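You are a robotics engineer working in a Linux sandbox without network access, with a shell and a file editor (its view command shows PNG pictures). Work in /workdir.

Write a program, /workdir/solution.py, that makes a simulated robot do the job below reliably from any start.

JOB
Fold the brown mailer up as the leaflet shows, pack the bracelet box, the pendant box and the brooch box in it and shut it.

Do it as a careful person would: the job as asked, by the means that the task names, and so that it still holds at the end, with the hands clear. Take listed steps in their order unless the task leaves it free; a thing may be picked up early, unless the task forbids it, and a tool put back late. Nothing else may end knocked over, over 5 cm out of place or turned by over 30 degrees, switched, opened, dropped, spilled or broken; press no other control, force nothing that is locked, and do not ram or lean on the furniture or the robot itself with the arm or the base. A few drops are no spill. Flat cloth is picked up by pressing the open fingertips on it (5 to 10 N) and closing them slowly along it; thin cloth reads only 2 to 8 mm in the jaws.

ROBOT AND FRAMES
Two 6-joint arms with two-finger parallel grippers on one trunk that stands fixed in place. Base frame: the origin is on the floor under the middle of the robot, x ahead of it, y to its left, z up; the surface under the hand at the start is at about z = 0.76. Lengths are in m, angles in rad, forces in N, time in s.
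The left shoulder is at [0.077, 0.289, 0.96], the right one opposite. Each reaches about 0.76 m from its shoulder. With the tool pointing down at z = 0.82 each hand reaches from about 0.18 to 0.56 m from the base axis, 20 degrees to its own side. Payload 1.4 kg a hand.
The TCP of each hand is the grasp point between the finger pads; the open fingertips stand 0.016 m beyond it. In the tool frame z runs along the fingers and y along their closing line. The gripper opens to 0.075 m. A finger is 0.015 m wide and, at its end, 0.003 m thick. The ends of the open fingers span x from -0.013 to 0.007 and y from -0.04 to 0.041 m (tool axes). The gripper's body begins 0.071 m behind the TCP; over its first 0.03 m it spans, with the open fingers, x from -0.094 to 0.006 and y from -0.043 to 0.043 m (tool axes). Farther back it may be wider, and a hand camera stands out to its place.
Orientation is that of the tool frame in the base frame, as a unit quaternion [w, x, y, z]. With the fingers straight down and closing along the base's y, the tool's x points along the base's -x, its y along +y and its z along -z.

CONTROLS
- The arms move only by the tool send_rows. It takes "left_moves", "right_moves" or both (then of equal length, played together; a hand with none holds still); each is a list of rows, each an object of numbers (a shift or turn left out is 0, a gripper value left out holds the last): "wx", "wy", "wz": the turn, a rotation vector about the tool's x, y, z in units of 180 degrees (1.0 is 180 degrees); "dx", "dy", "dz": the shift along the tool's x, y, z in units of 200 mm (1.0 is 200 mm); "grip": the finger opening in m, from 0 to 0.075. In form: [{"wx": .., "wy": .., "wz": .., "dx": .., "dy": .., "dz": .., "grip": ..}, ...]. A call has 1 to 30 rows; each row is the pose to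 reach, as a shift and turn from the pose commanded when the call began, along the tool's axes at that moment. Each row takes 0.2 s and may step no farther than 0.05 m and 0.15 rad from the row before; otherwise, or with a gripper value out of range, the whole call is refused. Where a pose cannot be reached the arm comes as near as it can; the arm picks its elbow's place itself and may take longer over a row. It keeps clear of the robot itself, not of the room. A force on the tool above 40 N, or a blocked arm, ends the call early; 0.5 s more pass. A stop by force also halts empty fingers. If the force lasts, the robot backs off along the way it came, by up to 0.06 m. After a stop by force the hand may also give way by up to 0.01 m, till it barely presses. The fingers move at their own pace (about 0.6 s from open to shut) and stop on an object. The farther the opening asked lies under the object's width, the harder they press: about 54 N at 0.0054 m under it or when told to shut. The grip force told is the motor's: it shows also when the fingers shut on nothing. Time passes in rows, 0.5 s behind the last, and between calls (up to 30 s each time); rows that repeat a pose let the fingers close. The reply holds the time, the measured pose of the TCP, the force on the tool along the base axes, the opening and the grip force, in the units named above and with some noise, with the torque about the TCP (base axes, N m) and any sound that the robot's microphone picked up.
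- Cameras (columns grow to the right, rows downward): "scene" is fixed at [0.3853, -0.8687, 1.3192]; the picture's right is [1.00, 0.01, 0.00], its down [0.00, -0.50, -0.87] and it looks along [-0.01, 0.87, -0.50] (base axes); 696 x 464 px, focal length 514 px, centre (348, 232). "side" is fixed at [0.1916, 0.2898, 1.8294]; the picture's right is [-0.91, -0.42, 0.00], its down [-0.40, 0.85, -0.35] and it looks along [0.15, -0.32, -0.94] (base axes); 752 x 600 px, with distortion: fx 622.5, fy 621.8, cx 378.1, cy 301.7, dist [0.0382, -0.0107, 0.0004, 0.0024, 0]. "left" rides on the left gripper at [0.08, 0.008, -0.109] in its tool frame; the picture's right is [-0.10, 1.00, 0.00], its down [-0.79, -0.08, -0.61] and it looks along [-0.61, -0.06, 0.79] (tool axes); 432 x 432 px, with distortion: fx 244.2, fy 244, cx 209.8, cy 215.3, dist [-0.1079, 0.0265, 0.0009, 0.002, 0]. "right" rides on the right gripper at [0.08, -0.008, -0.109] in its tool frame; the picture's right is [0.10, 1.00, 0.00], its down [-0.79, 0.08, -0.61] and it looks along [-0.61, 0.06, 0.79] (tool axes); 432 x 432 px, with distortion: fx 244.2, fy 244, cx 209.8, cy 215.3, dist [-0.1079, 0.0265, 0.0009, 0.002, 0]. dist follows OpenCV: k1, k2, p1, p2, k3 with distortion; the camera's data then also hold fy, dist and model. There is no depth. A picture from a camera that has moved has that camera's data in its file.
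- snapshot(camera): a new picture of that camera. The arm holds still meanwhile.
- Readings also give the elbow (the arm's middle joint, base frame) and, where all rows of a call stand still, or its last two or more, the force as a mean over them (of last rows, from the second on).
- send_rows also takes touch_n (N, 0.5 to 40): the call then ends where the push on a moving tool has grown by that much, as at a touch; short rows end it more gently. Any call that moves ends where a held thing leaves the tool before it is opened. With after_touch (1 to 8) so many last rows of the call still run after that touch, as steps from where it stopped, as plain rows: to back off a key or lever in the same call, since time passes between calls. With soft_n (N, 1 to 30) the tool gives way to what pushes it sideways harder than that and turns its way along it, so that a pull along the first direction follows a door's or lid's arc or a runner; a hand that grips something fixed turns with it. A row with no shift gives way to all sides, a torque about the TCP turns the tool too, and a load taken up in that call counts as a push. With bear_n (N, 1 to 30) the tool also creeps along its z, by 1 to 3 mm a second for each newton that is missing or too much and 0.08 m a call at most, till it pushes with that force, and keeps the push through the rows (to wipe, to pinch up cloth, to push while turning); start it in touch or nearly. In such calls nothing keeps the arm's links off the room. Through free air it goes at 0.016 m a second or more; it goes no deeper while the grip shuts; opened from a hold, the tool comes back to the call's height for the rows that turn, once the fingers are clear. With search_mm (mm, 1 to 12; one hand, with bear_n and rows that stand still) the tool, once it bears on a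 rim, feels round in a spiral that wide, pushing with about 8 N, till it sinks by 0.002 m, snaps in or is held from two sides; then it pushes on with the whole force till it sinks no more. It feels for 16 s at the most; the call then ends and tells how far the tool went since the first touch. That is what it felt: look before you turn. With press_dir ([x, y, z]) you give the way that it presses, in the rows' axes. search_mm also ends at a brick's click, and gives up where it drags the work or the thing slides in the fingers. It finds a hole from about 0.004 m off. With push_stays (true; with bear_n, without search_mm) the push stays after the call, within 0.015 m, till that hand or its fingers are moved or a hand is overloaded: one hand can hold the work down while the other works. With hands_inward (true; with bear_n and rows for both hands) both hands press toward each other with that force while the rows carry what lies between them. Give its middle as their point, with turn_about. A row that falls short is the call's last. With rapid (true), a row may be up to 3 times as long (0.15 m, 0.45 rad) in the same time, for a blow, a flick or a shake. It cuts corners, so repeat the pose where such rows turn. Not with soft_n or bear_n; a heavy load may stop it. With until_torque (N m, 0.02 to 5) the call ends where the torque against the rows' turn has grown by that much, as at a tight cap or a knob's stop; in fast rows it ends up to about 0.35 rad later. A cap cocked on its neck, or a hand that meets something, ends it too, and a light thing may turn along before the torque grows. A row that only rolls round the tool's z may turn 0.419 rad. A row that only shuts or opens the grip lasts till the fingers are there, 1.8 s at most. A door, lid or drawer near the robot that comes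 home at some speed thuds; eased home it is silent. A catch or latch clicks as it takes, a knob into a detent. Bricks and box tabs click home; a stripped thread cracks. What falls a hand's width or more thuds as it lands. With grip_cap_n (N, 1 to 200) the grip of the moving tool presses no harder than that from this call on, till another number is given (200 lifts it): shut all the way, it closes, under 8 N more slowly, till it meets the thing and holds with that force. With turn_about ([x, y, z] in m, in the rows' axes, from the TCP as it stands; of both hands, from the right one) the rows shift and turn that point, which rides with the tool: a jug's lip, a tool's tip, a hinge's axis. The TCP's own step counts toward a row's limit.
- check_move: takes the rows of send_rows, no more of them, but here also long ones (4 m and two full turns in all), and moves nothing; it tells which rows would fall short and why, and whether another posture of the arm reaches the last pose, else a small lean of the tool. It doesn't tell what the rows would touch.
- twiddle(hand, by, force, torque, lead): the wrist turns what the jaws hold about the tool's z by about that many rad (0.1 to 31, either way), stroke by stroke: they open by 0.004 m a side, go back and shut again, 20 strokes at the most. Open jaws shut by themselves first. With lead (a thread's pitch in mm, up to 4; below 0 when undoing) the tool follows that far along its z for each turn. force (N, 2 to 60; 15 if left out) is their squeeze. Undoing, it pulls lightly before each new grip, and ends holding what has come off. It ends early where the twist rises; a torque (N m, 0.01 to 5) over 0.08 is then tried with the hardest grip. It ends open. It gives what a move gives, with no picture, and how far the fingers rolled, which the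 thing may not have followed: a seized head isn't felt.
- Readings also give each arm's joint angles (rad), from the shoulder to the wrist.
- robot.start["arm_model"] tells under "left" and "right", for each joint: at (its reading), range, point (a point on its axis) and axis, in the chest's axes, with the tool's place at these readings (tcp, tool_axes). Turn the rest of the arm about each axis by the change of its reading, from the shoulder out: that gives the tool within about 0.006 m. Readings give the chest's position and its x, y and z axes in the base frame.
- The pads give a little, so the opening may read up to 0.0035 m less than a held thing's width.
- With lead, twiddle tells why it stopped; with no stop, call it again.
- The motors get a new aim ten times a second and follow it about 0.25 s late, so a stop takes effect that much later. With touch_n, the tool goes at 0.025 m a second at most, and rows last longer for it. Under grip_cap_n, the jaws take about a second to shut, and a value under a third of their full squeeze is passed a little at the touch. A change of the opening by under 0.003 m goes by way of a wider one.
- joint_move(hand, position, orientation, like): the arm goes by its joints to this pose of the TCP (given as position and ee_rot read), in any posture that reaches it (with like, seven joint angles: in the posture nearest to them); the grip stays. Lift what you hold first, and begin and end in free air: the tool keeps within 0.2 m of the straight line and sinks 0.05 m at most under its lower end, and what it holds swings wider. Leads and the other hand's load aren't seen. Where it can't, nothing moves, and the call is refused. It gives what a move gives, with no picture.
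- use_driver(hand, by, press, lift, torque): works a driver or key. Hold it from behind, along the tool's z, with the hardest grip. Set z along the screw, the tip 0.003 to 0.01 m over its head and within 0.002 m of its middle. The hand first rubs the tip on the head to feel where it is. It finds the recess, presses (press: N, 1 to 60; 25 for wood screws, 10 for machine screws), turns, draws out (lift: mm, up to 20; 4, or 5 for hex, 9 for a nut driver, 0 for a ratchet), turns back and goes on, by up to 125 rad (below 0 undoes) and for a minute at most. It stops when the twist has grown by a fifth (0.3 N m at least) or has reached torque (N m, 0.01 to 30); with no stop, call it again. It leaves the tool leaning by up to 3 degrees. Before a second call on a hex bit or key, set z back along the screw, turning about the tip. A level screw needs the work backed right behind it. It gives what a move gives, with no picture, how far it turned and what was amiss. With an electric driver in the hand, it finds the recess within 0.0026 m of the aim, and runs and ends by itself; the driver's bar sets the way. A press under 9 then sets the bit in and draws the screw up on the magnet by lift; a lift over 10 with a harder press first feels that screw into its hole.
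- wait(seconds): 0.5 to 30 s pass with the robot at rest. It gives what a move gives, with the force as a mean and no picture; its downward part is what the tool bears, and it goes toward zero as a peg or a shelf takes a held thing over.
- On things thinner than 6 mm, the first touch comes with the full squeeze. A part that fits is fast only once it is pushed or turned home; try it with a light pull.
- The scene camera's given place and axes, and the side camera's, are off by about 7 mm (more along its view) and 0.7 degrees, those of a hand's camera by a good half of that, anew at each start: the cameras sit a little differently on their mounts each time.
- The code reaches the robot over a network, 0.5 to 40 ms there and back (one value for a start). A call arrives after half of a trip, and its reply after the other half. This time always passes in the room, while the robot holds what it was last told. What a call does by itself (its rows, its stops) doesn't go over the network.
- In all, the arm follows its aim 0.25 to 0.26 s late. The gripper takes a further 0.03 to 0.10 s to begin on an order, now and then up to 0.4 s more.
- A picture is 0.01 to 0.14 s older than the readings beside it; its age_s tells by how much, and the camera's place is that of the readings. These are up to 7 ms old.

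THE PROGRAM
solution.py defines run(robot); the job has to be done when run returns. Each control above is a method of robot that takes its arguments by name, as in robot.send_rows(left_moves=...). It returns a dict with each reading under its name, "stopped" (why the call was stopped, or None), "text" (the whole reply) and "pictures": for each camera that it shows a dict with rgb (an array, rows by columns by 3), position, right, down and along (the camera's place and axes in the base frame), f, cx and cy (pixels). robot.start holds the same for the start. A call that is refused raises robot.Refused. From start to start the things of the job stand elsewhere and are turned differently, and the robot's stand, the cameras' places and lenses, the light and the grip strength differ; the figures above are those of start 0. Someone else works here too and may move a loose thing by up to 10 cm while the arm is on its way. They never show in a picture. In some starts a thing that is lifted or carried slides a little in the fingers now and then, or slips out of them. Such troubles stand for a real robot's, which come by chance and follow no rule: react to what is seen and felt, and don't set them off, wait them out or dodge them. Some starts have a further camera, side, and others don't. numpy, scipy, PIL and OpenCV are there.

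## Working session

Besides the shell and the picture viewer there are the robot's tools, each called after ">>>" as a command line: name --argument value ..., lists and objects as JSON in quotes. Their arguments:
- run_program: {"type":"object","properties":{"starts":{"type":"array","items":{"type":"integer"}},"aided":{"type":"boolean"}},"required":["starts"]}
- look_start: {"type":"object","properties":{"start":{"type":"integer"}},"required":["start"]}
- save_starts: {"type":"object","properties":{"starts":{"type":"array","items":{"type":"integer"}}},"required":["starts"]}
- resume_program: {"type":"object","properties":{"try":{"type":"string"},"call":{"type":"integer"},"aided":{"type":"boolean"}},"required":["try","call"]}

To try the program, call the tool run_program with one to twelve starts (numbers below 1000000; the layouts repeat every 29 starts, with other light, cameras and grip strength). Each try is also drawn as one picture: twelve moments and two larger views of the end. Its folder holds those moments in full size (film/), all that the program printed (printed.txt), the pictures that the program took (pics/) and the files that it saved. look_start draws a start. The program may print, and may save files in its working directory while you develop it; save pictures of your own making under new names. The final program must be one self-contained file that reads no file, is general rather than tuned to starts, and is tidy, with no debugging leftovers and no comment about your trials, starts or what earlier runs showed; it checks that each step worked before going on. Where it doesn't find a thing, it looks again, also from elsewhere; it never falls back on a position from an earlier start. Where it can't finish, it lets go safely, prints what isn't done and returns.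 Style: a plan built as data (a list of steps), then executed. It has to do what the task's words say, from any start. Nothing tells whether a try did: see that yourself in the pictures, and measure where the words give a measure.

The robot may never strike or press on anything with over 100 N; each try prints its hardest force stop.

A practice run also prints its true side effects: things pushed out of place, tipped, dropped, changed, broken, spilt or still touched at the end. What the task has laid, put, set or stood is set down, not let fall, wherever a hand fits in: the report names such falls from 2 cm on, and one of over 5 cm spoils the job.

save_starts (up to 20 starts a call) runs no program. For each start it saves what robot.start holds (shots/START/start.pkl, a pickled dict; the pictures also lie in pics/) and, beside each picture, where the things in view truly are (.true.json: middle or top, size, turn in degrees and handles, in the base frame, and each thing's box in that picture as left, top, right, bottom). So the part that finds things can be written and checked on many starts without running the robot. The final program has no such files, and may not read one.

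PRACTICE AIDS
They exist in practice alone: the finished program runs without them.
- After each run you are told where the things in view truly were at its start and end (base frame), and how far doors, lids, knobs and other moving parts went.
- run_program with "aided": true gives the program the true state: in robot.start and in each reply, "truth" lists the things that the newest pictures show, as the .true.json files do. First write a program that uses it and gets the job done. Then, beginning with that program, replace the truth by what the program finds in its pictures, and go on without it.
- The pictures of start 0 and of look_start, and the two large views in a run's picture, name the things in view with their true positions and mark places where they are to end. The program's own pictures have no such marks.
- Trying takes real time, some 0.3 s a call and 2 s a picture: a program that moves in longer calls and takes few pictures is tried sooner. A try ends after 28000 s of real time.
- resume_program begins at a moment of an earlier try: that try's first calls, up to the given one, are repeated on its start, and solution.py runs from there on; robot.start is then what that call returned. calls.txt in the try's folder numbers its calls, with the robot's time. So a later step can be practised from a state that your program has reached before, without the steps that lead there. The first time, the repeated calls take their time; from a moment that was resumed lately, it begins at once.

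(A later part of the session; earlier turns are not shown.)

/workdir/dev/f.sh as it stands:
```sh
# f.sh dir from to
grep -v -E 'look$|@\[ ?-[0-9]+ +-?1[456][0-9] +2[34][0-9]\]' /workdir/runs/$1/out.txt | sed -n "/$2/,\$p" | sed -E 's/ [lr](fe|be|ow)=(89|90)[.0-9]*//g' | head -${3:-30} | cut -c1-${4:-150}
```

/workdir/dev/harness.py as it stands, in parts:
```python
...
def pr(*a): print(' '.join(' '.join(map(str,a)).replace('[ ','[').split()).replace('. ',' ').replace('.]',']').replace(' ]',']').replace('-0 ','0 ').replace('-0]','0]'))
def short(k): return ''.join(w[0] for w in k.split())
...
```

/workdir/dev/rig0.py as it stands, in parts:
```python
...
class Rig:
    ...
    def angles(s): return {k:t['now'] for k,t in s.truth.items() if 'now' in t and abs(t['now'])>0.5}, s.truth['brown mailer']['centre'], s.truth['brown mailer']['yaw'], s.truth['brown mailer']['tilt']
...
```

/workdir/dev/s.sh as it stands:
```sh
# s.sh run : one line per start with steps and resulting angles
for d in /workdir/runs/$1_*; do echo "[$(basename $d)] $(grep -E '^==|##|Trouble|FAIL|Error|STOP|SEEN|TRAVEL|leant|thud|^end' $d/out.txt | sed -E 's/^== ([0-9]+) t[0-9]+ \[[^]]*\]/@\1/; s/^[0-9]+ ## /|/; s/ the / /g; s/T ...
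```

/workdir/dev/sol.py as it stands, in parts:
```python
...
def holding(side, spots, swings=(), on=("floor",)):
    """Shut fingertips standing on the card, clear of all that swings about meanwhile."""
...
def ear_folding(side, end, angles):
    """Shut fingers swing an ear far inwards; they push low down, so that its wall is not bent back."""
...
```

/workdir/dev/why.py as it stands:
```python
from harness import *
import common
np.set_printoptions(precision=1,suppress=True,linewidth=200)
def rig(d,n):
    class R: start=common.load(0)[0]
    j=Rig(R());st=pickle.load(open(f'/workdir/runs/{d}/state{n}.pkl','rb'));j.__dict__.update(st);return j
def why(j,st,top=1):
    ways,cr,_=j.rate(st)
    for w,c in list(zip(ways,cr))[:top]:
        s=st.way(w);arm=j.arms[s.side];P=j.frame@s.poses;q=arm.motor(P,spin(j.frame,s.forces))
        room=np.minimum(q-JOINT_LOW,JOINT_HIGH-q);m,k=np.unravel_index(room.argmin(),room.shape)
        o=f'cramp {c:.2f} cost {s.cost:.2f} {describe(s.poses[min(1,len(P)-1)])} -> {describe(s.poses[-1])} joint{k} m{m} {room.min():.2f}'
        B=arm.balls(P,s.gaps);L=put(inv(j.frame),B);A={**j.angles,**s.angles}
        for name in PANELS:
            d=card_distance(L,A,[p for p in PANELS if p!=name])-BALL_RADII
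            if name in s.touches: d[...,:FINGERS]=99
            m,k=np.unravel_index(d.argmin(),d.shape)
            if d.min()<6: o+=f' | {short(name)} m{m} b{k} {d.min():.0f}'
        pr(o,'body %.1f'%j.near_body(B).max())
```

>>> run_program --starts '[2,5,9,14,20,27]' --aided true

```text
start 2: the program ran to its end; ended at 491 s after 282 calls; force stops 0; side effects: none; picture: runs/070_start2/film.png
truly, at the start (base frame, m): brown mailer middle [0.461, 0.121, 0.761], turned -61.0 degrees; bracelet box middle [0.416, -0.166, 0.769], turned -141.0 degrees; brown mailer inside top [0.465, 0.123, 0.763], turned -61.0 degrees; pendant box middle [0.664, -0.203, 0.769], turned -51.0 degrees; brooch box middle [0.714, -0.074, 0.769], turned 179.0 degrees; brown mailer left front ear middle [0.308, 0.19, 0.761], turned to -0.0 degrees (shut 90.0, open 0.0); brown mailer front wall middle [0.372, 0.071, 0.761], turned to 0.0 degrees (shut 90.0, open 0.0); brown mailer left outer wall middle [0.392, 0.247, 0.761], turned to 0.0 degrees (shut 90.0, open 0.0); brown mailer right front ear middle [0.438, -0.046, 0.761], turned to -0.0 degrees (shut 90.0, open 0.0); brown mailer left wall top middle [0.373, 0.281, 0.761], turned to 0.0 degrees (shut 90.0, open 0.0); brown mailer left inner wall middle [0.354, 0.314, 0.761], turned to 0.0 degrees (shut 90.0, open 0.0); brown mailer left back ear middle [0.484, 0.288, 0.761], turned to 0.0 degrees (shut 90.0, open 0.0); brown mailer back wall middle [0.551, 0.17, 0.761], turned to -0.0 degrees (shut 90.0, open 0.0); brown mailer right outer wall middle [0.531, -0.005, 0.761], turned to 0.0 degrees (shut 90.0, open 0.0); brown mailer right wall top middle [0.55, -0.039, 0.761], turned to 0.0 degrees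 (shut 90.0, open 0.0); brown mailer right inner wall middle [0.568, -0.073, 0.761], turned to 0.0 degrees (shut 90.0, open 0.0)
truly, at the end (base frame, m): brown mailer middle [0.446, 0.137, 0.762], turned -93.0 degrees; bracelet box middle [0.445, -0.267, 0.769], turned -130.0 degrees; brown mailer inside top [0.45, 0.136, 0.763], turned -93.0 degrees; pendant box middle [0.664, -0.203, 0.769], turned -51.0 degrees; brooch box middle [0.342, -0.247, 0.769], turned -130.0 degrees; brown mailer right lid wing middle [0.528, 0.008, 0.896], turned to 0.1 degrees (shut 90.0, open 0.0); brown mailer left lid wing middle [0.539, 0.256, 0.897], turned to 3.8 degrees (shut 90.0, open 0.0); brown mailer left front ear middle [0.37, 0.269, 0.797], turned to -40.3 degrees (shut 90.0, open 0.0); brown mailer right front ear middle [0.356, 0.013, 0.797], turned to -40.3 degrees (shut 90.0, open 0.0); brown mailer tuck flap middle [0.556, 0.131, 0.99], turned to 0.0 degrees (shut 90.0, open 0.0); brown mailer lid middle [0.534, 0.132, 0.895], turned to -7.7 degrees (shut 90.0, open 0.0); brown mailer right wall top middle [0.437, -0.046, 0.762], turned to 0.5 degrees (shut 90.0, open 0.0); brown mailer right outer wall middle [0.439, -0.007, 0.761], turned to -0.0 degrees (shut 90.0, open 0.0); brown mailer left outer wall middle [0.453, 0.28, 0.761], turned to -0.0 degrees (shut 90.0, open 0.0); brown mailer right inner wall middle [0.435, -0.084, 0.762], turned to -0.0 degrees (shut 90.0, open 0.0); brown mailer right back ear middle [0.529, 0.005, 0.794], turned to -42.0 degrees (shut 90.0, open 0.0)
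truly, parts that move: brown mailer left front ear turns from 90 (shut) to 0 (open) degrees: -0 at the start, -72.7 to -0 on the way, -40.3 at the end; brown mailer front wall turns from 90 (shut) to 0 (open) degrees: 0 at the start, 0 to 159.6 on the way, 94.6 at the end; brown mailer left outer wall turns from 90 (shut) to 0 (open) degrees: 0 at the start, -0.1 to 0.1 on the way, -0 at the end; brown mailer right front ear turns from 90 (shut) to 0 (open) degrees: -0 at the start, -72.7 to 0.1 on the way, -40.3 at the end; brown mailer left wall top turns from 90 (shut) to 0 (open) degrees: 0 at the start, 0 to 0.7 on the way, 0.7 at the end; brown mailer left inner wall turns from 90 (shut) to 0 (open) degrees: 0 at the start, 0 to 0 on the way, -0 at the end; brown mailer left back ear turns from 90 (shut) to 0 (open) degrees: 0 at the start, -76 to 0.1 on the way, -41.9 at the end; brown mailer back wall turns from 90 (shut) to 0 (open) degrees: -0 at the start, -0 to 160.6 on the way, 84.5 at the end

start 5: the program ran to its end; ended at 617 s after 317 calls; force stops 2, the hardest at 61 N; side effects: none; picture: runs/070_start5/film.png
truly, at the start (base frame, m): brown mailer middle [0.383, 0.129, 0.761], turned -98.0 degrees; bracelet box middle [0.332, -0.202, 0.769], turned 156.0 degrees; brown mailer inside top [0.387, 0.128, 0.763], turned -98.0 degrees; pendant box middle [0.534, -0.173, 0.769], turned -10.0 degrees; brooch box middle [0.64, -0.115, 0.769], turned -15.0 degrees; brown mailer right front ear middle [0.264, 0.009, 0.761], turned to -0.0 degrees (shut 90.0, open 0.0); brown mailer front wall middle [0.282, 0.143, 0.761], turned to 0.0 degrees (shut 90.0, open 0.0); brown mailer right outer wall middle [0.363, -0.014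, 0.761], turned to 0.0 degrees (shut 90.0, open 0.0); brown mailer right wall top middle [0.357, -0.052, 0.761], turned to 0.0 degrees (shut 90.0, open 0.0); brown mailer right inner wall middle [0.352, -0.09, 0.761], turned to 0.0 degrees (shut 90.0, open 0.0); brown mailer left front ear middle [0.302, 0.277, 0.761], turned to -0.0 degrees (shut 90.0, open 0.0); brown mailer right back ear middle [0.464, -0.019, 0.761], turned to 0.0 degrees (shut 90.0, open 0.0); brown mailer back wall middle [0.484, 0.115, 0.761], turned to -0.0 degrees (shut 90.0, open 0.0); brown mailer left outer wall middle [0.403, 0.272, 0.761], turned to 0.0 degrees (shut 90.0, open 0.0); brown mailer left wall top middle [0.408, 0.31, 0.761], turned to 0.0 degrees (shut 90.0, open 0.0); brown mailer left back ear middle [0.501, 0.249, 0.761], turned to 0.0 degrees (shut 90.0, open 0.0)
truly, at the end (base frame, m): brown mailer middle [0.416, 0.146, 0.761], turned -92.0 degrees; bracelet box middle [0.332, -0.202, 0.769], turned 156.0 degrees; brown mailer inside top [0.42, 0.146, 0.763], turned -92.0 degrees; pendant box middle [0.534, -0.173, 0.769], turned -10.0 degrees; brooch box middle [0.64, -0.115, 0.769], turned -15.0 degrees; brown mailer right lid wing middle [0.488, 0.019, 0.897], turned to 0.1 degrees (shut 90.0, open 0.0); brown mailer left inner wall middle [0.421, 0.276, 0.845], turned to 82.9 degrees (shut 90.0, open 0.0); brown mailer left lid wing middle [0.496, 0.267, 0.897], turned to 4.3 degrees (shut 90.0, open 0.0); brown mailer left wall top middle [0.422, 0.301, 0.82], turned to 5.2 degrees (shut 90.0, open 0.0); brown mailer tuck flap middle [0.511, 0.142, 0.991], turned to 0.3 degrees (shut 90.0, open 0.0); brown mailer left front ear middle [0.383, 0.252, 0.796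], turned to 90.2 degrees (shut 90.0, open 0.0); brown mailer right front ear middle [0.375, 0.041, 0.796], turned to 87.1 degrees (shut 90.0, open 0.0); brown mailer left outer wall middle [0.421, 0.277, 0.789], turned to 51.2 degrees (shut 90.0, open 0.0); brown mailer lid middle [0.493, 0.143, 0.896], turned to -12.2 degrees (shut 90.0, open 0.0); brown mailer right back ear middle [0.447, 0.041, 0.795], turned to 91.8 degrees (shut 90.0, open 0.0); brown mailer left back ear middle [0.455, 0.249, 0.795], turned to 90.0 degrees (shut 90.0, open 0.0)
truly, parts that move: brown mailer right front ear turns from 90 (shut) to 0 (open) degrees: -0 at the start, -63.6 to 151.6 on the way, 87.1 at the end; brown mailer front wall turns from 90 (shut) to 0 (open) degrees: 0 at the start, 0 to 156.7 on the way, 89.8 at the end; brown mailer right outer wall turns from 90 (shut) to 0 (open) degrees: 0 at the start, -0.1 to 0.4 on the way, 0.1 at the end; brown mailer right wall top turns from 90 (shut) to 0 (open) degrees: 0 at the start, 0 to 0.5 on the way, 0.2 at the end; brown mailer right inner wall turns from 90 (shut) to 0 (open) degrees: 0 at the start, -0.1 to 0 on the way, -0.1 at the end; brown mailer left front ear turns from 90 (shut) to 0 (open) degrees: -0 at the start, -57.7 to 158.2 on the way, 90.2 at the end; brown mailer right back ear turns from 90 (shut) to 0 (open) degrees: 0 at the start, -77.1 to 159.5 on the way, 91.8 at the end; brown mailer back wall turns from 90 (shut) to 0 (open) degrees: -0 at the start, -0 to 161 on the way, 91.3 at the end

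start 9: the program ran to its end; ended at 1285 s after 684 calls; force stops 0; side effects: none; picture: runs/070_start9/film.png
truly, at the start (base frame, m): brown mailer middle [0.294, 0.19, 0.761], turned -86.0 degrees; bracelet box middle [0.321, -0.153, 0.769], turned -149.0 degrees; brown mailer inside top [0.298, 0.19, 0.763], turned -86.0 degrees; pendant box middle [0.542, -0.093, 0.769], turned 111.0 degrees; brooch box middle [0.537, 0.009, 0.769], turned -27.0 degrees; brown mailer right inner wall middle [0.31, -0.031, 0.761], turned to 0.0 degrees (shut 90.0, open 0.0); brown mailer right wall top middle [0.308, 0.007, 0.761], turned to 0.0 degrees (shut 90.0, open 0.0); brown mailer right outer wall middle [0.305, 0.046, 0.761], turned to 0.0 degrees (shut 90.0, open 0.0); brown mailer back wall middle [0.396, 0.197, 0.761], turned to -0.0 degrees (shut 90.0, open 0.0); brown mailer front wall middle [0.193, 0.182, 0.761], turned to 0.0 degrees (shut 90.0, open 0.0); brown mailer right back ear middle [0.405, 0.062, 0.761], turned to 0.0 degrees (shut 90.0, open 0.0); brown mailer right front ear middle [0.204, 0.047, 0.761], turned to -0.0 degrees (shut 90.0, open 0.0); brown mailer left outer wall middle [0.284, 0.333, 0.761], turned to 0.0 degrees (shut 90.0, open 0.0); brown mailer lid middle [0.496, 0.204, 0.761], turned to -0.0 degrees (shut 90.0, open 0.0); brown mailer left back ear middle [0.385, 0.332, 0.761], turned to 0.0 degrees (shut 90.0, open 0.0); brown mailer left front ear middle [0.184, 0.317, 0.761], turned to -0.0 degrees (shut 90.0, open 0.0)
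truly, at the end (base frame, m): brown mailer middle [0.425, 0.131, 0.761], turned -88.0 degrees; bracelet box middle [0.469, 0.128, 0.772], turned -88.0 degrees; pendant box middle [0.404, 0.153, 0.772], turned -87.0 degrees; brooch box middle [0.404, 0.069, 0.772], turned 93.0 degrees; brown mailer left wall top middle [0.422, 0.236, 0.832], turned to 91.8 degrees (shut 90.0, open 0.0); brown mailer right wall top middle [0.429, 0.025, 0.833], turned to 87.7 degrees (shut 90.0, open 0.0); brown mailer left lid wing middle [0.423, 0.225, 0.804], turned to 95.2 degrees (shut 90.0, open 0.0); brown mailer right front ear middle [0.391, 0.024, 0.797], turned to 89.6 degrees (shut 90.0, open 0.0); brown mailer left front ear middle [0.384, 0.235, 0.797], turned to 89.6 degrees (shut 90.0, open 0.0); brown mailer left outer wall middle [0.422, 0.239, 0.797], turned to 89.6 degrees (shut 90.0, open 0.0); brown mailer right lid wing middle [0.428, 0.037, 0.804], turned to 96.5 degrees (shut 90.0, open 0.0); brown mailer left inner wall middle [0.422, 0.232, 0.797], turned to 87.6 degrees (shut 90.0, open 0.0); brown mailer right outer wall middle [0.429, 0.022, 0.797], turned to 89.6 degrees (shut 90.0, open 0.0); brown mailer right inner wall middle [0.429, 0.029, 0.798], turned to 91.7 degrees (shut 90.0, open 0.0); brown mailer left back ear middle [0.458, 0.237, 0.795], turned to 89.6 degrees (shut 90.0, open 0.0); brown mailer lid middle [0.426, 0.131, 0.831], turned to 90.6 degrees (shut 90.0, open 0.0)
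truly, parts that move: brown mailer right inner wall turns from 90 (shut) to 0 (open) degrees: 0 at the start, -1.4 to 99.6 on the way, 91.7 at the end; brown mailer right wall top turns from 90 (shut) to 0 (open) degrees: 0 at the start, 0 to 99.4 on the way, 87.7 at the end; brown mailer right outer wall turns from 90 (shut) to 0 (open) degrees: 0 at the start, -0.1 to 90.3 on the way, 89.6 at the end; brown mailer back wall turns from 90 (shut) to 0 (open) degrees: -0 at the start, -0 to 161 on the way, 91.1 at the end; brown mailer front wall turns from 90 (shut) to 0 (open) degrees: 0 at the start, 0 to 157.1 on the way, 88 at the end; brown mailer right back ear turns from 90 (shut) to 0 (open) degrees: 0 at the start, -77.1 to 157.1 on the way, 89.6 at the end; brown mailer right front ear turns from 90 (shut) to 0 (open) degrees: -0 at the start, -64.8 to 153.1 on the way, 89.6 at the end; brown mailer left outer wall turns from 90 (shut) to 0 (open) degrees: 0 at the start, -0.1 to 90.3 on the way, 89.6 at the end

start 14: the program ran to its end; ended at 349 s after 194 calls; force stops 1, the hardest at 40 N; side effects: none; picture: runs/070_start14/film.png
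truly, at the start (base frame, m): brown mailer middle [0.409, 0.1, 0.761], turned -107.0 degrees; bracelet box middle [0.433, -0.267, 0.769], turned -108.0 degrees; brown mailer inside top [0.413, 0.098, 0.763], turned -107.0 degrees; pendant box middle [0.613, -0.197, 0.769], turned 84.0 degrees; brooch box middle [0.736, -0.108, 0.769], turned 119.0 degrees; brown mailer right inner wall middle [0.345, -0.112, 0.761], turned to 0.0 degrees (shut 90.0, open 0.0); brown mailer right front ear middle [0.273, -0.001, 0.761], turned to -0.0 degrees (shut 90.0, open 0.0); brown mailer front wall middle [0.311, 0.129, 0.761], turned to 0.0 degrees (shut 90.0, open 0.0); brown mailer right wall top middle [0.356, -0.075, 0.761], turned to 0.0 degrees (shut 90.0, open 0.0); brown mailer right outer wall middle [0.367, -0.038, 0.761], turned to 0.0 degrees (shut 90.0, open 0.0); brown mailer right back ear middle [0.466, -0.059, 0.761], turned to 0.0 degrees (shut 90.0, open 0.0); brown mailer left front ear middle [0.351, 0.258, 0.761], turned to -0.0 degrees (shut 90.0, open 0.0); brown mailer back wall middle [0.507, 0.07, 0.761], turned to -0.0 degrees (shut 90.0, open 0.0); brown mailer left outer wall middle [0.45, 0.237, 0.761], turned to 0.0 degrees (shut 90.0, open 0.0); brown mailer right lid wing middle [0.568, -0.078, 0.761], turned to 0.0 degrees (shut 90.0, open 0.0); brown mailer left wall top middle [0.462, 0.275, 0.761], turned to 0.0 degrees (shut 90.0, open 0.0)
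truly, at the end (base frame, m): brown mailer middle [0.445, 0.148, 0.761], turned -94.0 degrees; bracelet box middle [0.462, -0.259, 0.769], turned -130.0 degrees; brown mailer inside top [0.449, 0.148, 0.763], turned -94.0 degrees; pendant box middle [0.613, -0.197, 0.769], turned 84.0 degrees; brooch box middle [0.736, -0.108, 0.769], turned 119.0 degrees; brown mailer right lid wing middle [0.521, 0.018, 0.897], turned to 0.1 degrees (shut 90.0, open 0.0); brown mailer left lid wing middle [0.536, 0.265, 0.897], turned to 6.2 degrees (shut 90.0, open 0.0); brown mailer left front ear middle [0.373, 0.284, 0.797], turned to -33.1 degrees (shut 90.0, open 0.0); brown mailer right front ear middle [0.354, 0.025, 0.797], turned to -36.5 degrees (shut 90.0, open 0.0); brown mailer tuck flap middle [0.546, 0.141, 0.992], turned to 0.0 degrees (shut 90.0, open 0.0); brown mailer lid middle [0.53, 0.142, 0.896], turned to -2.9 degrees (shut 90.0, open 0.0); brown mailer right wall top middle [0.432, -0.034, 0.762], turned to 0.4 degrees (shut 90.0, open 0.0); brown mailer right outer wall middle [0.435, 0.004, 0.762], turned to 0.0 degrees (shut 90.0, open 0.0); brown mailer left outer wall middle [0.455, 0.292, 0.762], turned to 0.0 degrees (shut 90.0, open 0.0); brown mailer right inner wall middle [0.429, -0.073, 0.762], turned to -0.0 degrees (shut 90.0, open 0.0); brown mailer left wall top middle [0.458, 0.33, 0.762], turned to 0.4 degrees (shut 90.0, open 0.0)
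truly, parts that move: brown mailer right inner wall turns from 90 (shut) to 0 (open) degrees: 0 at the start, 0 to 0 on the way, -0 at the end; brown mailer right front ear turns from 90 (shut) to 0 (open) degrees: -0 at the start, -66 to 0.1 on the way, -36.5 at the end; brown mailer front wall turns from 90 (shut) to 0 (open) degrees: 0 at the start, 0 to 157.5 on the way, 93.3 at the end; brown mailer right wall top turns from 90 (shut) to 0 (open) degrees: 0 at the start, 0 to 0.5 on the way, 0.4 at the end; brown mailer right outer wall turns from 90 (shut) to 0 (open) degrees: 0 at the start, -0.1 to 0 on the way, 0 at the end; brown mailer right back ear turns from 90 (shut) to 0 (open) degrees: 0 at the start, -75.4 to 0.1 on the way, -41.6 at the end; brown mailer left front ear turns from 90 (shut) to 0 (open) degrees: -0 at the start, -60.3 to -0 on the way, -33.1 at the end; brown mailer back wall turns from 90 (shut) to 0 (open) degrees: -0 at the start, -0 to 160.4 on the way, 83.5 at the end

start 20: the program ran to its end; ended at 1198 s after 661 calls; force stops 3, the hardest at 50 N; side effects: none; picture: runs/070_start20/film.png
truly, at the start (base frame, m): brown mailer middle [0.343, 0.186, 0.761], turned -111.0 degrees; bracelet box middle [0.432, -0.206, 0.769], turned 3.0 degrees; brown mailer inside top [0.346, 0.185, 0.763], turned -111.0 degrees; pendant box middle [0.389, -0.08, 0.769], turned -91.0 degrees; brooch box middle [0.292, -0.125, 0.769], turned -120.0 degrees; brown mailer right outer wall middle [0.291, 0.052, 0.761], turned to 0.0 degrees (shut 90.0, open 0.0); brown mailer front wall middle [0.248, 0.223, 0.761], turned to 0.0 degrees (shut 90.0, open 0.0); brown mailer right front ear middle [0.2, 0.096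, 0.761], turned to -0.0 degrees (shut 90.0, open 0.0); brown mailer right wall top middle [0.277, 0.015, 0.761], turned to 0.0 degrees (shut 90.0, open 0.0); brown mailer back wall middle [0.438, 0.15, 0.761], turned to -0.0 degrees (shut 90.0, open 0.0); brown mailer right back ear middle [0.389, 0.024, 0.761], turned to 0.0 degrees (shut 90.0, open 0.0); brown mailer right inner wall middle [0.264, -0.02, 0.761], turned to 0.0 degrees (shut 90.0, open 0.0); earbud case lid middle [0.335, -0.579, 0.788], turned to -0.0 degrees (shut 0.0, open 105.0); glue gun power key middle [0.462, -0.422, 0.826], slid to -0.0 (shut 0.0, open 0.002); glue gun trigger middle [0.451, -0.394, 0.813], turned to -0.0 degrees (shut 0.0, open 20.0); earbud case middle [0.335, -0.58, 0.776], turned -105.0 degrees
truly, at the end (base frame, m): brown mailer middle [0.411, 0.15, 0.761], turned -91.0 degrees; bracelet box middle [0.453, 0.143, 0.772], turned 90.0 degrees; pendant box middle [0.388, 0.168, 0.772], turned -87.0 degrees; brooch box middle [0.388, 0.09, 0.772], turned 0.0 degrees; brown mailer right wall top middle [0.41, 0.044, 0.832], turned to 93.7 degrees (shut 90.0, open 0.0); brown mailer left wall top middle [0.412, 0.255, 0.832], turned to 90.4 degrees (shut 90.0, open 0.0); brown mailer right lid wing middle [0.409, 0.055, 0.806], turned to 96.0 degrees (shut 90.0, open 0.0); brown mailer right front ear middle [0.371, 0.045, 0.798], turned to 89.6 degrees (shut 90.0, open 0.0); brown mailer right outer wall middle [0.41, 0.041, 0.797], turned to 89.6 degrees (shut 90.0, open 0.0); brown mailer left front ear middle [0.373, 0.255, 0.798], turned to 89.6 degrees (shut 90.0, open 0.0); brown mailer right inner wall middle [0.41, 0.048, 0.797], turned to 85.7 degrees (shut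 90.0, open 0.0); brown mailer left lid wing middle [0.411, 0.244, 0.806], turned to 94.5 degrees (shut 90.0, open 0.0); brown mailer left outer wall middle [0.412, 0.258, 0.797], turned to 89.6 degrees (shut 90.0, open 0.0); brown mailer left inner wall middle [0.412, 0.251, 0.797], turned to 89.0 degrees (shut 90.0, open 0.0); brown mailer lid middle [0.411, 0.15, 0.833], turned to 88.8 degrees (shut 90.0, open 0.0); brown mailer left back ear middle [0.447, 0.254, 0.795], turned to 89.6 degrees (shut 90.0, open 0.0)
truly, parts that move: brown mailer right outer wall turns from 90 (shut) to 0 (open) degrees: 0 at the start, -0.1 to 90.3 on the way, 89.6 at the end; brown mailer front wall turns from 90 (shut) to 0 (open) degrees: 0 at the start, 0 to 156.1 on the way, 86.2 at the end; brown mailer right front ear turns from 90 (shut) to 0 (open) degrees: -0 at the start, -61.8 to 154.2 on the way, 89.6 at the end; brown mailer right wall top turns from 90 (shut) to 0 (open) degrees: 0 at the start, 0 to 99.2 on the way, 93.7 at the end; brown mailer back wall turns from 90 (shut) to 0 (open) degrees: -0 at the start, -0.1 to 159.7 on the way, 91.1 at the end; brown mailer right back ear turns from 90 (shut) to 0 (open) degrees: 0 at the start, -73.1 to 159 on the way, 89.6 at the end; brown mailer right inner wall turns from 90 (shut) to 0 (open) degrees: 0 at the start, -1.5 to 104.6 on the way, 85.7 at the end; earbud case lid turns from 0 (shut) to 105 (open) degrees: -0 at the start, -0 to -0 on the way, -0 at the end

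start 27: the program ran to its end; ended at 312 s after 177 calls; force stops 0; side effects: none; picture: runs/070_start27/film.png
truly, at the start (base frame, m): brown mailer middle [0.421, 0.142, 0.761], turned -94.0 degrees; bracelet box middle [0.236, -0.221, 0.769], turned -96.0 degrees; brown mailer inside top [0.425, 0.142, 0.763], turned -94.0 degrees; pendant box middle [0.34, -0.196, 0.769], turned -116.0 degrees; brooch box middle [0.554, -0.189, 0.769], turned -12.0 degrees; brown mailer front wall middle [0.32, 0.148, 0.761], turned to 0.0 degrees (shut 90.0, open 0.0); brown mailer right front ear middle [0.312, 0.014, 0.761], turned to -0.0 degrees (shut 90.0, open 0.0); brown mailer right outer wall middle [0.412, -0.002, 0.761], turned to 0.0 degrees (shut 90.0, open 0.0); brown mailer right wall top middle [0.409, -0.041, 0.761], turned to 0.0 degrees (shut 90.0, open 0.0); brown mailer left front ear middle [0.329, 0.283, 0.761], turned to -0.0 degrees (shut 90.0, open 0.0); brown mailer right inner wall middle [0.407, -0.079, 0.761], turned to 0.0 degrees (shut 90.0, open 0.0); brown mailer back wall middle [0.523, 0.135, 0.761], turned to -0.0 degrees (shut 90.0, open 0.0); brown mailer left outer wall middle [0.43, 0.285, 0.761], turned to 0.0 degrees (shut 90.0, open 0.0); brown mailer right back ear middle [0.513, 0.001, 0.761], turned to 0.0 degrees (shut 90.0, open 0.0); brown mailer left wall top middle [0.433, 0.324, 0.761], turned to 0.0 degrees (shut 90.0, open 0.0); brown mailer left back ear middle [0.53, 0.27, 0.761], turned to 0.0 degrees (shut 90.0, open 0.0)
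truly, at the end (base frame, m): brown mailer middle [0.424, 0.138, 0.761], turned -95.0 degrees; bracelet box middle [0.236, -0.221, 0.769], turned -96.0 degrees; brown mailer inside top [0.428, 0.138, 0.763], turned -95.0 degrees; pendant box middle [0.432, -0.266, 0.769], turned -131.0 degrees; brooch box middle [0.554, -0.189, 0.769], turned -12.0 degrees; brown mailer right lid wing middle [0.497, 0.007, 0.897], turned to 0.1 degrees (shut 90.0, open 0.0); brown mailer left lid wing middle [0.52, 0.253, 0.897], turned to 2.5 degrees (shut 90.0, open 0.0); brown mailer left front ear middle [0.356, 0.276, 0.796], turned to -31.4 degrees (shut 90.0, open 0.0); brown mailer right front ear middle [0.33, 0.017, 0.796], turned to -34.0 degrees (shut 90.0, open 0.0); brown mailer tuck flap middle [0.531, 0.128, 0.99], turned to 0.0 degrees (shut 90.0, open 0.0); brown mailer lid middle [0.509, 0.13, 0.896], turned to -9.7 degrees (shut 90.0, open 0.0); brown mailer right wall top middle [0.407, -0.044, 0.762], turned to 0.4 degrees (shut 90.0, open 0.0); brown mailer right outer wall middle [0.41, -0.005, 0.762], turned to 0.0 degrees (shut 90.0, open 0.0); brown mailer right back ear middle [0.5, 0.003, 0.794], turned to -41.5 degrees (shut 90.0, open 0.0); brown mailer right inner wall middle [0.403, -0.082, 0.762], turned to -0.0 degrees (shut 90.0, open 0.0); brown mailer left outer wall middle [0.437, 0.281, 0.762], turned to 0.0 degrees (shut 90.0, open 0.0)
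truly, parts that move: brown mailer front wall turns from 90 (shut) to 0 (open) degrees: 0 at the start, 0 to 156.2 on the way, 92.7 at the end; brown mailer right front ear turns from 90 (shut) to 0 (open) degrees: -0 at the start, -62.1 to 0.1 on the way, -34 at the end; brown mailer right outer wall turns from 90 (shut) to 0 (open) degrees: 0 at the start, 0 to 0.2 on the way, 0 at the end; brown mailer right wall top turns from 90 (shut) to 0 (open) degrees: 0 at the start, 0 to 0.5 on the way, 0.4 at the end; brown mailer left front ear turns from 90 (shut) to 0 (open) degrees: -0 at the start, -57.4 to 0.1 on the way, -31.4 at the end; brown mailer right inner wall turns from 90 (shut) to 0 (open) degrees: 0 at the start, 0 to 0 on the way, -0 at the end; brown mailer back wall turns from 90 (shut) to 0 (open) degrees: -0 at the start, -0 to 160.4 on the way, 86.6 at the end; brown mailer left outer wall turns from 90 (shut) to 0 (open) degrees: 0 at the start, -0.1 to 0.1 on the way, 0 at the end
```

```bash
cd /workdir; sh dev/s.sh 070 | sed -E 's/TRAVEL (l|r)[a-z]* att [0-9]+ worst ([0-9.]+) len [0-9]+ n [0-9]+/T\1\2/g; s/stopped in row [0-9]+ \((l|r)[a-z]* hand\): /\1:/g; s/held thing left tool; comm[^@|!T]*/left /g' | cut -c1-3300
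```

```text
[070_start14] @7 |move boxes out of way @23 @44 @65 |lift a lid wing fw=0.1 @93 llw=29 |raise back wall bw=0.9 @122 bw=82 lbe=-41 llw=4 rbe=-43 135 STOP l:force on tool passed its limit !! an arm was stopped: l:force on tool pa @146 |raise front wall fw=0.2 llw=6.2 @174 fw=92 lfe=-31 rfe=-37 |fold left ears in !! there is no room for hands. @179 |fold left ears in !! there is no room for hands. @184 |fold left ears in !! there is no room for hands. @189 |fold left ears in !! there is no room for hands. @194 FAILED 194 could not fold left ears in ['execute'] end clock 349 real 720 cpu 47 
[070_start2] @73 |move boxes out of way low=2.8 lwt=-8.2 @89 |move boxes out of way low=0.0 lwt=0.0 @105 SEEN [1 0 0] 0.92 ?fw @128 |lift a lid wing fw=0.1 SEEN [1 1 0] 0.91 ?fw @157 llw=27 |raise back wall bw=0.9 SEEN [0 1 0] 0.89 ?fw @186 bw=84 l=-5 lbe=-45 llw=4 rbe=-43 @207 |raise front wall l=-7.8 @237 fw=96 lfe=-41 rfe=-42 |fold left ears in !! there is no room for hands. @242 @267 |fold left ears in l=-7.7 off[-1 0 0.2] !! there is no room for hands. @272 |fold left ears in off[-1.1 0.1 0.2] !! there is no room for hands. @277 |fold left ears in off[-1 0.1 0.2] !! there is no room for hands. @282 FAILED 282 could not fold left ears in ['execute'] end clock 490 real 986 cpu 60 
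[070_start20] @73 |move boxes out of way row=3.8 rwt=-10.9 l=1.1 @89 |move boxes out of way @105 @129 @150 |lift a lid wing @179 llw=25 |raise back wall bw=0.9 @207 bw=84 l=-4 lbe=-42 llw=0 rbe=-40 @226 bw=88 |raise front wall @258 fw=93 lfe=-29 rfe=-32 |fold left ears in @281 fw=88 lfe=92 lbe=89 |fold right ears in l=-3.5 off[-0.5 1 -0.1] @304 rfe=87 rbe=91 |raise left side bw=86.5 l=-3.6 @332 low=36 lwt=45 liw=-4 |roll left side in liw=-0.4 lwt=39.0 low=38.2 lbe=87.1 342 STOP l:left @361 low=90 lwt=90 liw=90 |raise right side low=89.6 off[-2.1 1.3 0.2] @385 row=37 rwt=40 |roll right side in row=38.1 rfe=88.8 rwt=39.3 bw=87.6 riw=-1.5 l=-8.3 394 STOP r:left @413 bw=84 row=90 rwt=90 riw=90 @424 |lean lid back bw=88.6 lwt=92.9 low=89.6 l=-11.5 off[-2.2 0.8 -0.1] SEEN [1 -1 0] 0.87 ?lwt @441 l=-25 |pack bracelet box liw=87.3 lwt=92.1 l=-24.5 off[-0.7 1 -0.3] SEEN [1 -1 0] 0.86 ?lwt @457 |pack pendant box off[-1.4 1.4 -0.2] !! pendant box is no longer where it was. SEEN [1 -1 0] 0.87 ?lwt @464 |pack pendant box off[-1 1.2 -0.2] SEEN [2 -1 0] 0.87 ?lwt @480 |pack brooch box off[-1.6 1.2 -0.1] @496 |fold tuck flap off[-1.4 1.1 -0.1] @517 l=3 tf=66 |fold right lid wing bw=83.3 l=7.4 tf=69.1 off[-1.7 -0.2 -0.3] @535 rlw=97 |fold left lid wing l=5.6 off[-0.6 -1.1 -0.3] @553 llw=96 |shut lid bw=84.7 l=3.5 off[-1.1 0.5 0] SEEN [3 0 0] 0.93 tf 89/97 llw 108/95 rlw 116/98 @569 bw=93 l=78 tf=89 llw=108 rlw=116 571 STOP l:force on tool passed its limit !! an arm was stopped: l:force on tool pas SEEN [3 -1 0] 0.91 llw 123/95 rlw 110/97 @579 llw=123 rlw=110 581 STOP l:force on tool passed its limit !! an arm was stopped: l:force on tool pas SEEN [1 0 0] 0.91 l 84/91 lwt 67/90 liw 21/89 llw 72/95 rlw 110/96 @589 l=84 lfe=83 low=94 lwt=67 liw=21 llw=72 |move boxes out of way !! there is no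 room for hands. SEEN [1 0 0] 0.92 l 83/91 lwt 67/90 liw 20/89 llw 73/95 rlw 110/96 @594 |move boxes out of way !! there is no room for hands. SEEN [1 0 0] 0.91 l 83/91 lwt 68/90 liw 20/89 llw 73/95 rlw 110/96 @599 |move boxes out of way !! there is no room for hands. SEEN [1 0 0] 0.90 l 83/91 lwt 68/90 liw 19/89 llw 73/95 rlw 110/96 @604 |move boxes out of way !! there is no room for hands. SEEN [1 0 0] 0.91 l 83/91 lwt 69/90 liw 19/89 llw 73/95 rlw 110/96 @609 |move boxes out of way !! there is no room for hands. SEEN [1 0 0] 0.91 l 83/91 lfe 81/90 lwt 69/90 liw 18/89 llw 73/95 rlw @614 |move boxes out of way !! there is no room for hands. SEEN [1 1 0] 0.91 l 83/91 lwt 70/90 liw 17/89 llw 73/95 rlw 110/96 @619 liw=17 |move boxes out of way !! there is no room for hands. SEEN [1 1 0] 0.91 l 83/91 lfe 80/90 lwt 71/90 liw 17/89 llw 73/95 rlw @624 |move boxes out of way !! there is no room for hands. SEEN [1 1 0] 0.91 l 83/91 lfe 80/90 lwt 71/90 liw 16/89 llw 73/95 rlw @629 lwt=71 SEEN [1 1 0] 0.90 l 83/91 lfe 80/90 lwt 72/90 liw 16/89 llw 74/95 rlw @640 643 STOP r:force on tool passed its limit !! an arm was stopped: r:force on tool pa SEEN [1 1 0] 0.90 l 83/89 lwt 67/90 liw 21/89 llw 74/94 rlw 110/96 @651 lwt=67 liw=21 |roll left side in l=88.8 tf=90.6 off[-0.9 -1.3 0] !! there is no room for hands. SEEN [1 1 0] 0.90 l 83/89 lwt 67/90 liw 21/89 llw 74/94 rlw 110/96 @656 |roll left side in off[-0.8 -1.4 0.1] !! there is no room for hands. SEEN [1 1 0] 0.91 l 83/89 lwt 67/90 
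[070_start27] @7 |move boxes out of way @23 @45 |lift a lid wing off[-1.1 -0.6 -0.1] @73 llw=26 |raise back wall bw=1.0 @101 bw=87 l=-9 lbe=-43 llw=3 rbe=-41 @127 |raise front wall l=-9.7 @157 fw=92 lfe=-31 rfe=-35 |fold left ears in !! there is no room for hands. @162 |fold left ears in fw=92.0 !! there is no room for hands. @167 |fold left ears in !! there is no room for hands. @172 |fold left ears in !! there is no room for hands. @177 FAILED 177 could not fold left ears in ['execute'] end clock 312 real 626 cpu 38 
[070_start5] @7 @27 |lift a lid wing @58 llw=28 |raise back wall bw=0.9 @86 bw=85 l=-7 lbe=-44 llw=3 rbe=-43 @108 |raise front wall off[0.7 1.1 -0.1] @140 fw=91 lfe=-29 rfe=-36 |fold left ears in off[-0.4 1.4 -0.1] @165 fw=87 lfe=89 lbe=89 |fold right ears in l=-8.8 off[-0.3 2.1 -0.2] @189 rfe=88 rbe=91 |raise left side SEEN [0 -1 0] 0.93 lwt 53/32 liw -1/23 @215 low=50 lwt=53 |roll left side in low=49.8 lwt=32.0 lbe=90.0 liw=23.1 off[-0.6 1.3 -0 226 STOP l:left @250 lwt=69 liw=40 |roll left side in low=51.3 lwt=39.8 lbe=90.0 liw=67.5 off[-0.9 1.5 -0 256 STOP l:force on tool passed its limit !! an arm was stopped: l:force on tool pa SEEN [0 -1 0] 0.92 lwt 65/20 liw 21/69 @267 bw=90 l=-13 lwt=65 liw=21 |roll left side in lfe=91.3 low=51.0 lwt=19.8 lbe=89.9 liw=69.3 l=-13. SEEN [0 -2 0] 0.91 lwt 67/26 liw 32/73 ?lwt @298 lfe=93 liw=32 |roll left side in low=51.6 lwt=26.5 liw=72.8 off[-0.3 1.6 0] 306 STOP l:force on tool passed its limit !! an arm was stopped: l:force on tool pa SEEN [1 -2 0] 0.93 lwt 65/5 liw 21/83 @317 liw=21 FAILED 317 could not roll left side in ['execute'] end clock 617 real 1239 cpu 46 
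[070_start9] @74 |move boxes out of way l=-0.0 SEEN [0 -1 0] 0.91 ?fw @90 |move boxes out of way !! an arm was stopped: out of reach. SEEN [0 0 0] 0.91 ?fw @110 |move boxes out of way !! an arm was stopped: out of reach. SEEN [0 0 0] 0.91 ?fw @130 |move boxes out of way !! an arm was stopped: out of reach. SEEN [0 -1 0] 0.91 ?fw @150 |move boxes out of way !! an arm was stopped: out of reach. SEEN [0 0 0] 0.91 ?fw @170 |move boxes out of way SEEN [0 0 0] 0.91 ?fw @186 |move boxes out of way SEEN [0 0 0] 0.92 ?fw @202 @221 |lift a lid wing @251 llw=29 |raise back wall bw=0.9 @280 bw=83 l=-4 lbe=-44 llw=3 rbe=-43 @300 |raise front wall l=-6.3 !! front wall slipped off finger. @328 |raise front wall @359 fw=94 lfe=-31 rfe=-37 @381 |fold left ears in @405 fw=89 lfe=92 lbe=90 |fold right ears in off[-0.4 1.8 0.1] @429 rfe=88 rbe=89 |raise left side @455 low=36 lwt=38 |roll left side in low=38.2 liw=-1.3 lwt=38.3 465 STOP l:left @484 low=90 lwt=90 liw=90 |raise right side low=89.6 off[-1.4 0.8 0.2] @509 row=36 rwt=40 |roll right side in riw=-1.4 rwt=37.8 row=37.9 bw=87.8 rfe=88.3 l=-10. @535 row=90 rwt=90 riw=90 @546 |lean lid back bw=88.2 l=-11.1 off[-2.3 -0.3 0] @563 l=-17 |pack bracelet box l=-17.9 lwt=92.7 tf=0.5 @579 |pack pendant box off[-1.4 -0.1 0.1] @595 |pack brooch box @611 |fold tuck flap @632 bw=87 l=3 tf=70 |fold right lid wing bw=84.5 l=8.8 tf=68.3 off[-1.8 -0.7 0] @650 rlw=96 |fold left lid wing l=1.0 tf=68.3 off[-1 -1.8 0] @668 llw=96 |shut lid l=0.7 tf=68.3 SEEN [2 1 0] 0.93 llw 114/95 rlw 118/96 @684 bw=93 l=89 tf=88 llw=114 rlw=118 end clock 1284 real 2539 cpu 117 
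```

```bash
cd /workdir/dev; python3 - <<'E'
from why import *
for d,n in (('070_start27',157),('070_start14',174),('070_start2',237),('070_start9',381),('070_start20',258)):
    j=rig(d,n);pr(d,j.place,{short(k):round(v) for k,v in j.angles.items() if abs(v)>3})
    for e in ('back','front'): why(j,ear_folding('left',e,j.angles))
    why(j,holding('right',[(x,-145) for x in (0,-20)],on=('right outer wall',)))
E
sh f.sh 070_start5 '^== 189' 32 170; echo; sh f.sh 070_start9 '^== 90' 9 220; sh f.sh 070_start14 '^== 122' 5 220
```

```text
070_start27 [427.4 141.7 -5] {'fw': 92, 'bw': 87, 'l': -11, 'lfe': -31, 'lbe': -43, 'rfe': -35, 'rbe': -43}
cramp 4.83 cost 0.62 r105 l40 t105 @[126 124 19] -> r105 l40 t130 @[43 65 12] joint3 m0 0.24 | lbe m1 b10 -4 | liw m10 b24 6 | llw m3 b47 -5 body 0.0
cramp 0.01 cost 0.06 r60 l30 t105 @[-119 136 24] -> r60 l30 t80 @[-43 65 11] joint3 m11 0.53 body 0.0
cramp 0.00 cost 0.00 r90 l0 t-180 @[ 0 -145 3] -> r90 l0 t-180 @[ 0 -145 3] joint2 m0 0.52 body 0.0
070_start14 [443.4 146.9 -4] {'fw': 92, 'bw': 84, 'l': -3, 'lfe': -31, 'lbe': -42, 'llw': 4, 'rfe': -37, 'rbe': -43}
cramp 4.15 cost 0.62 r105 l40 t105 @[127 125 15] -> r105 l40 t130 @[44 65 13] joint5 m13 0.27 | lbe m1 b10 -4 | llw m3 b47 -4 body 0.0
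cramp 0.01 cost 0.06 r60 l30 t105 @[-119 136 23] -> r60 l30 t80 @[-43 65 11] joint3 m11 0.64 body 0.0
cramp 0.00 cost 0.00 r90 l0 t-180 @[ 0 -145 3] -> r90 l0 t-180 @[ 0 -145 3] joint2 m0 0.15 body 0.0
070_start2 [447.3 141.3 -6.7] {'fw': 96, 'bw': 82, 'l': -5, 'lfe': -41, 'lbe': -44, 'llw': 4, 'rfe': -42, 'rbe': -43}
cramp 5.03 cost 0.75 r120 l40 t105 @[128 124 13] -> r120 l40 t105 @[45 65 14] joint5 m13 0.13 | lbe m1 b10 -5 | llw m4 b47 5 body 0.0
cramp 0.07 cost 0.06 r60 l30 t105 @[-122 126 28] -> r60 l30 t80 @[-42 65 11] joint3 m11 0.55 body 0.0
cramp 0.00 cost 0.00 r90 l0 t-180 @[ 0 -145 3] -> r90 l0 t-180 @[ 0 -145 3] joint2 m0 0.31 body 0.0
070_start9 [424.4 139.3 -3.2] {'fw': 94, 'bw': 86, 'l': -4, 'lfe': -32, 'lbe': -46, 'llw': 3, 'rfe': -38, 'rbe': -45}
cramp 2.74 cost 0.62 r60 l40 t105 @[128 122 17] -> r60 l40 t130 @[44 65 13] joint2 m0 0.08 | lbe m1 b10 -2 | llw m1 b47 1 body 0.0
cramp 0.10 cost 0.06 r45 l40 t120 @[-119 135 25] -> r45 l40 t95 @[-42 65 11] joint2 m1 0.68 body 0.0
cramp 0.00 cost 0.05 r-45 l15 t180 @[ 0 -145 3] -> r-45 l15 t180 @[ 0 -145 3] joint5 m0 0.57 body 0.0
070_start20 [429.2 142.8 -5.6] {'fw': 93, 'bw': 88, 'l': -4, 'lfe': -29, 'lbe': -44, 'rfe': -32, 'rbe': -42}
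cramp 3.96 cost 0.62 r105 l40 t105 @[126 123 20] -> r105 l40 t130 @[43 65 12] joint3 m0 0.29 | lbe m1 b10 -4 | low m13 b24 6 | lwt m12 b24 6 | liw m10 b24 5 | llw m4 b47 -2 body 0.0
cramp 0.07 cost 0.06 r45 l40 t120 @[-117 137 25] -> r45 l40 t95 @[-42 65 11] joint3 m11 0.71 body 0.0
cramp 0.00 cost 0.05 r135 l15 t-80 @[ 0 -145 3] -> r135 l15 t-80 @[ 0 -145 3] joint5 m0 0.64 body 0.0
== 189 t376 [426 148 -3] rfe=88 rbe=91
189 ## raise the left side
  plan 0.11 0.43 r r0 l28 t-140 @[  0 -30   4] | l r1 l12 t149 @[ -6 236   3]
203 nick -1.5 off[0.6 1 -0.3]
205 pry l tip[-9 214 68] F[-1 -2 0] lag[-3.3 -9.1 3.7] low=17.3 lwt=7.9 liw=7.1
207 top l tip[-7 32 79] F[0 0 -2] lag[-0.5 -0.7 2.4] bw=82.9 lwt=59.1 liw=44.4 off[0.7 1 -0.2]
SEEN [0 -1 0] 0.93 lwt 53/32 liw -1/23
== 215 t430 [427 148 -4] low=50 lwt=53
215 ## roll the left side in low=49.8 lwt=32.0 liw=23.1 off[-0.6 1.3 -0.1]
  plan 0.20 0.49 r r-45 l15 t180 @[  0 -30   3] | l r3 l25 t128 @[ -3 188  76]
225 m11 l tip[-1 88 14] F[0 1 -2] lag[1.4 -0.7 0.9] bw=83.9 lwt=76.5 liw=74.1 off[-0.6 1.3 -0.1]
226 STOP stopped in row 3 (left hand): the held thing left the tool; the comman [0.5, -1.2, -2.6] [0.4, 0.0, 5.2] lwt=69.3 liw=110.7
228 mNone l tip[-1 105 10] F[2 -1 -7] lag[1 0.2 1.8]
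229 grip l tip[-1 105 10] F[0 0 -6] gap 8.9
233 slid l tip[-4 105 10] F[1 1 -7] gap 9.2 lwt=70.6 liw=109.4
238 slid l tip[-4 105 11] F[ 1 1 -10] gap 9.2 lwt=69.7 liw=110.3
242 seat l tip[-6 100 70] F[0 1 -23] bw=84.9 low=52.1 lwt=43.5 lbe=95.9 liw=75.1 off[-0.5 1.1 -0.1]
SEEN [1 -2 0] 0.90 lwt 69/40 liw 40/68 ?lwt
== 250 t494 [428 148 -4] lwt=69 liw=40
250 ## roll the left side in low=51.3 lwt=39.8 liw=67.5 off[-0.9 1.5 -0.1]
  plan 0.19 0.59 r r0 l15 t-120 @[-20 -30   3] | l r3 l25 t128 @[ -3 159  62]
   TEXT 256 stops so far: 1, the hardest at 61 N
256 STOP stopped in row 16 (left hand): the force on the tool passed its limit [-0.1, 2.1, 4.9] [-1.4, -0.4, 5.6] lfe=110.0 bw=91.0 lwt=12.8 lbe=124.4 liw=100.5 l=-14.7 o
Trouble while trying to roll the left side in: an arm was stopped: stopped in row 16 (left hand): the force on the tool passed its limit at 61 N (the readings are from af
   TEXT 257 stops so far: 1, the hardest at 61 N
   TEXT 258 stops so far: 1, the hardest at 61 N
   TEXT 259 stops so far: 1, the hardest at 61 N
   TEXT 260 stops so far: 1, the hardest at 61 N
   TEXT 261 stops so far: 1, the hardest at 61 N
   TEXT 262 stops so far: 1, the hardest at 61 N
   TEXT 263 stops so far: 1, the hardest at 61 N
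   TEXT 264 stops so far: 1, the hardest at 61 N

== 90 t146 [287 193 5]
90 ## move the boxes out of the way
  plan 0.17 3.57 l r-73 l52 t107 @[ 218 -269    8]
spot pend True [5 1] 0
92 moved [3.5 1.6] 0
95 grip l tip[216 -266 8] F[0 0 -1] gap 51.7 lag[0.2 0.2 -0.3]
103 grip down l tip[216 -265 8] F[0 0 -1] gap 51.7 lag[0.1 1 -0.4]
Trouble while trying to move the boxes out of the way: an arm was stopped: out of reach.
  plan 0.07 0.52 l r0 l38 t105 @[-24 138 214]
== 122 t213 [375 132 23] bw=82 lbe=-41 llw=4 rbe=-43
  plan 0.00 0.20 l r84 l0 t-180 @[ 84 159   3] | r r-51 l0 t-180 @[ -54 -168    3]
   TEXT 135 stops so far: 1, the hardest at 40 N
135 STOP stopped in row 20 (left hand): the force on the tool passed its limit [1.3, 0.7, 4.8] [-0.3, 0.2, 0.1] fw=1.0 rbe=-41.8 lbe=-41.0 off[62.6 -10.6 -23.9]
Trouble while trying to raise the front wall: an arm was stopped: stopped in row 20 (left hand): the force on the tool passed its limit at 40 N (the readings are from after the stop); the commanded pose is now the measur
```

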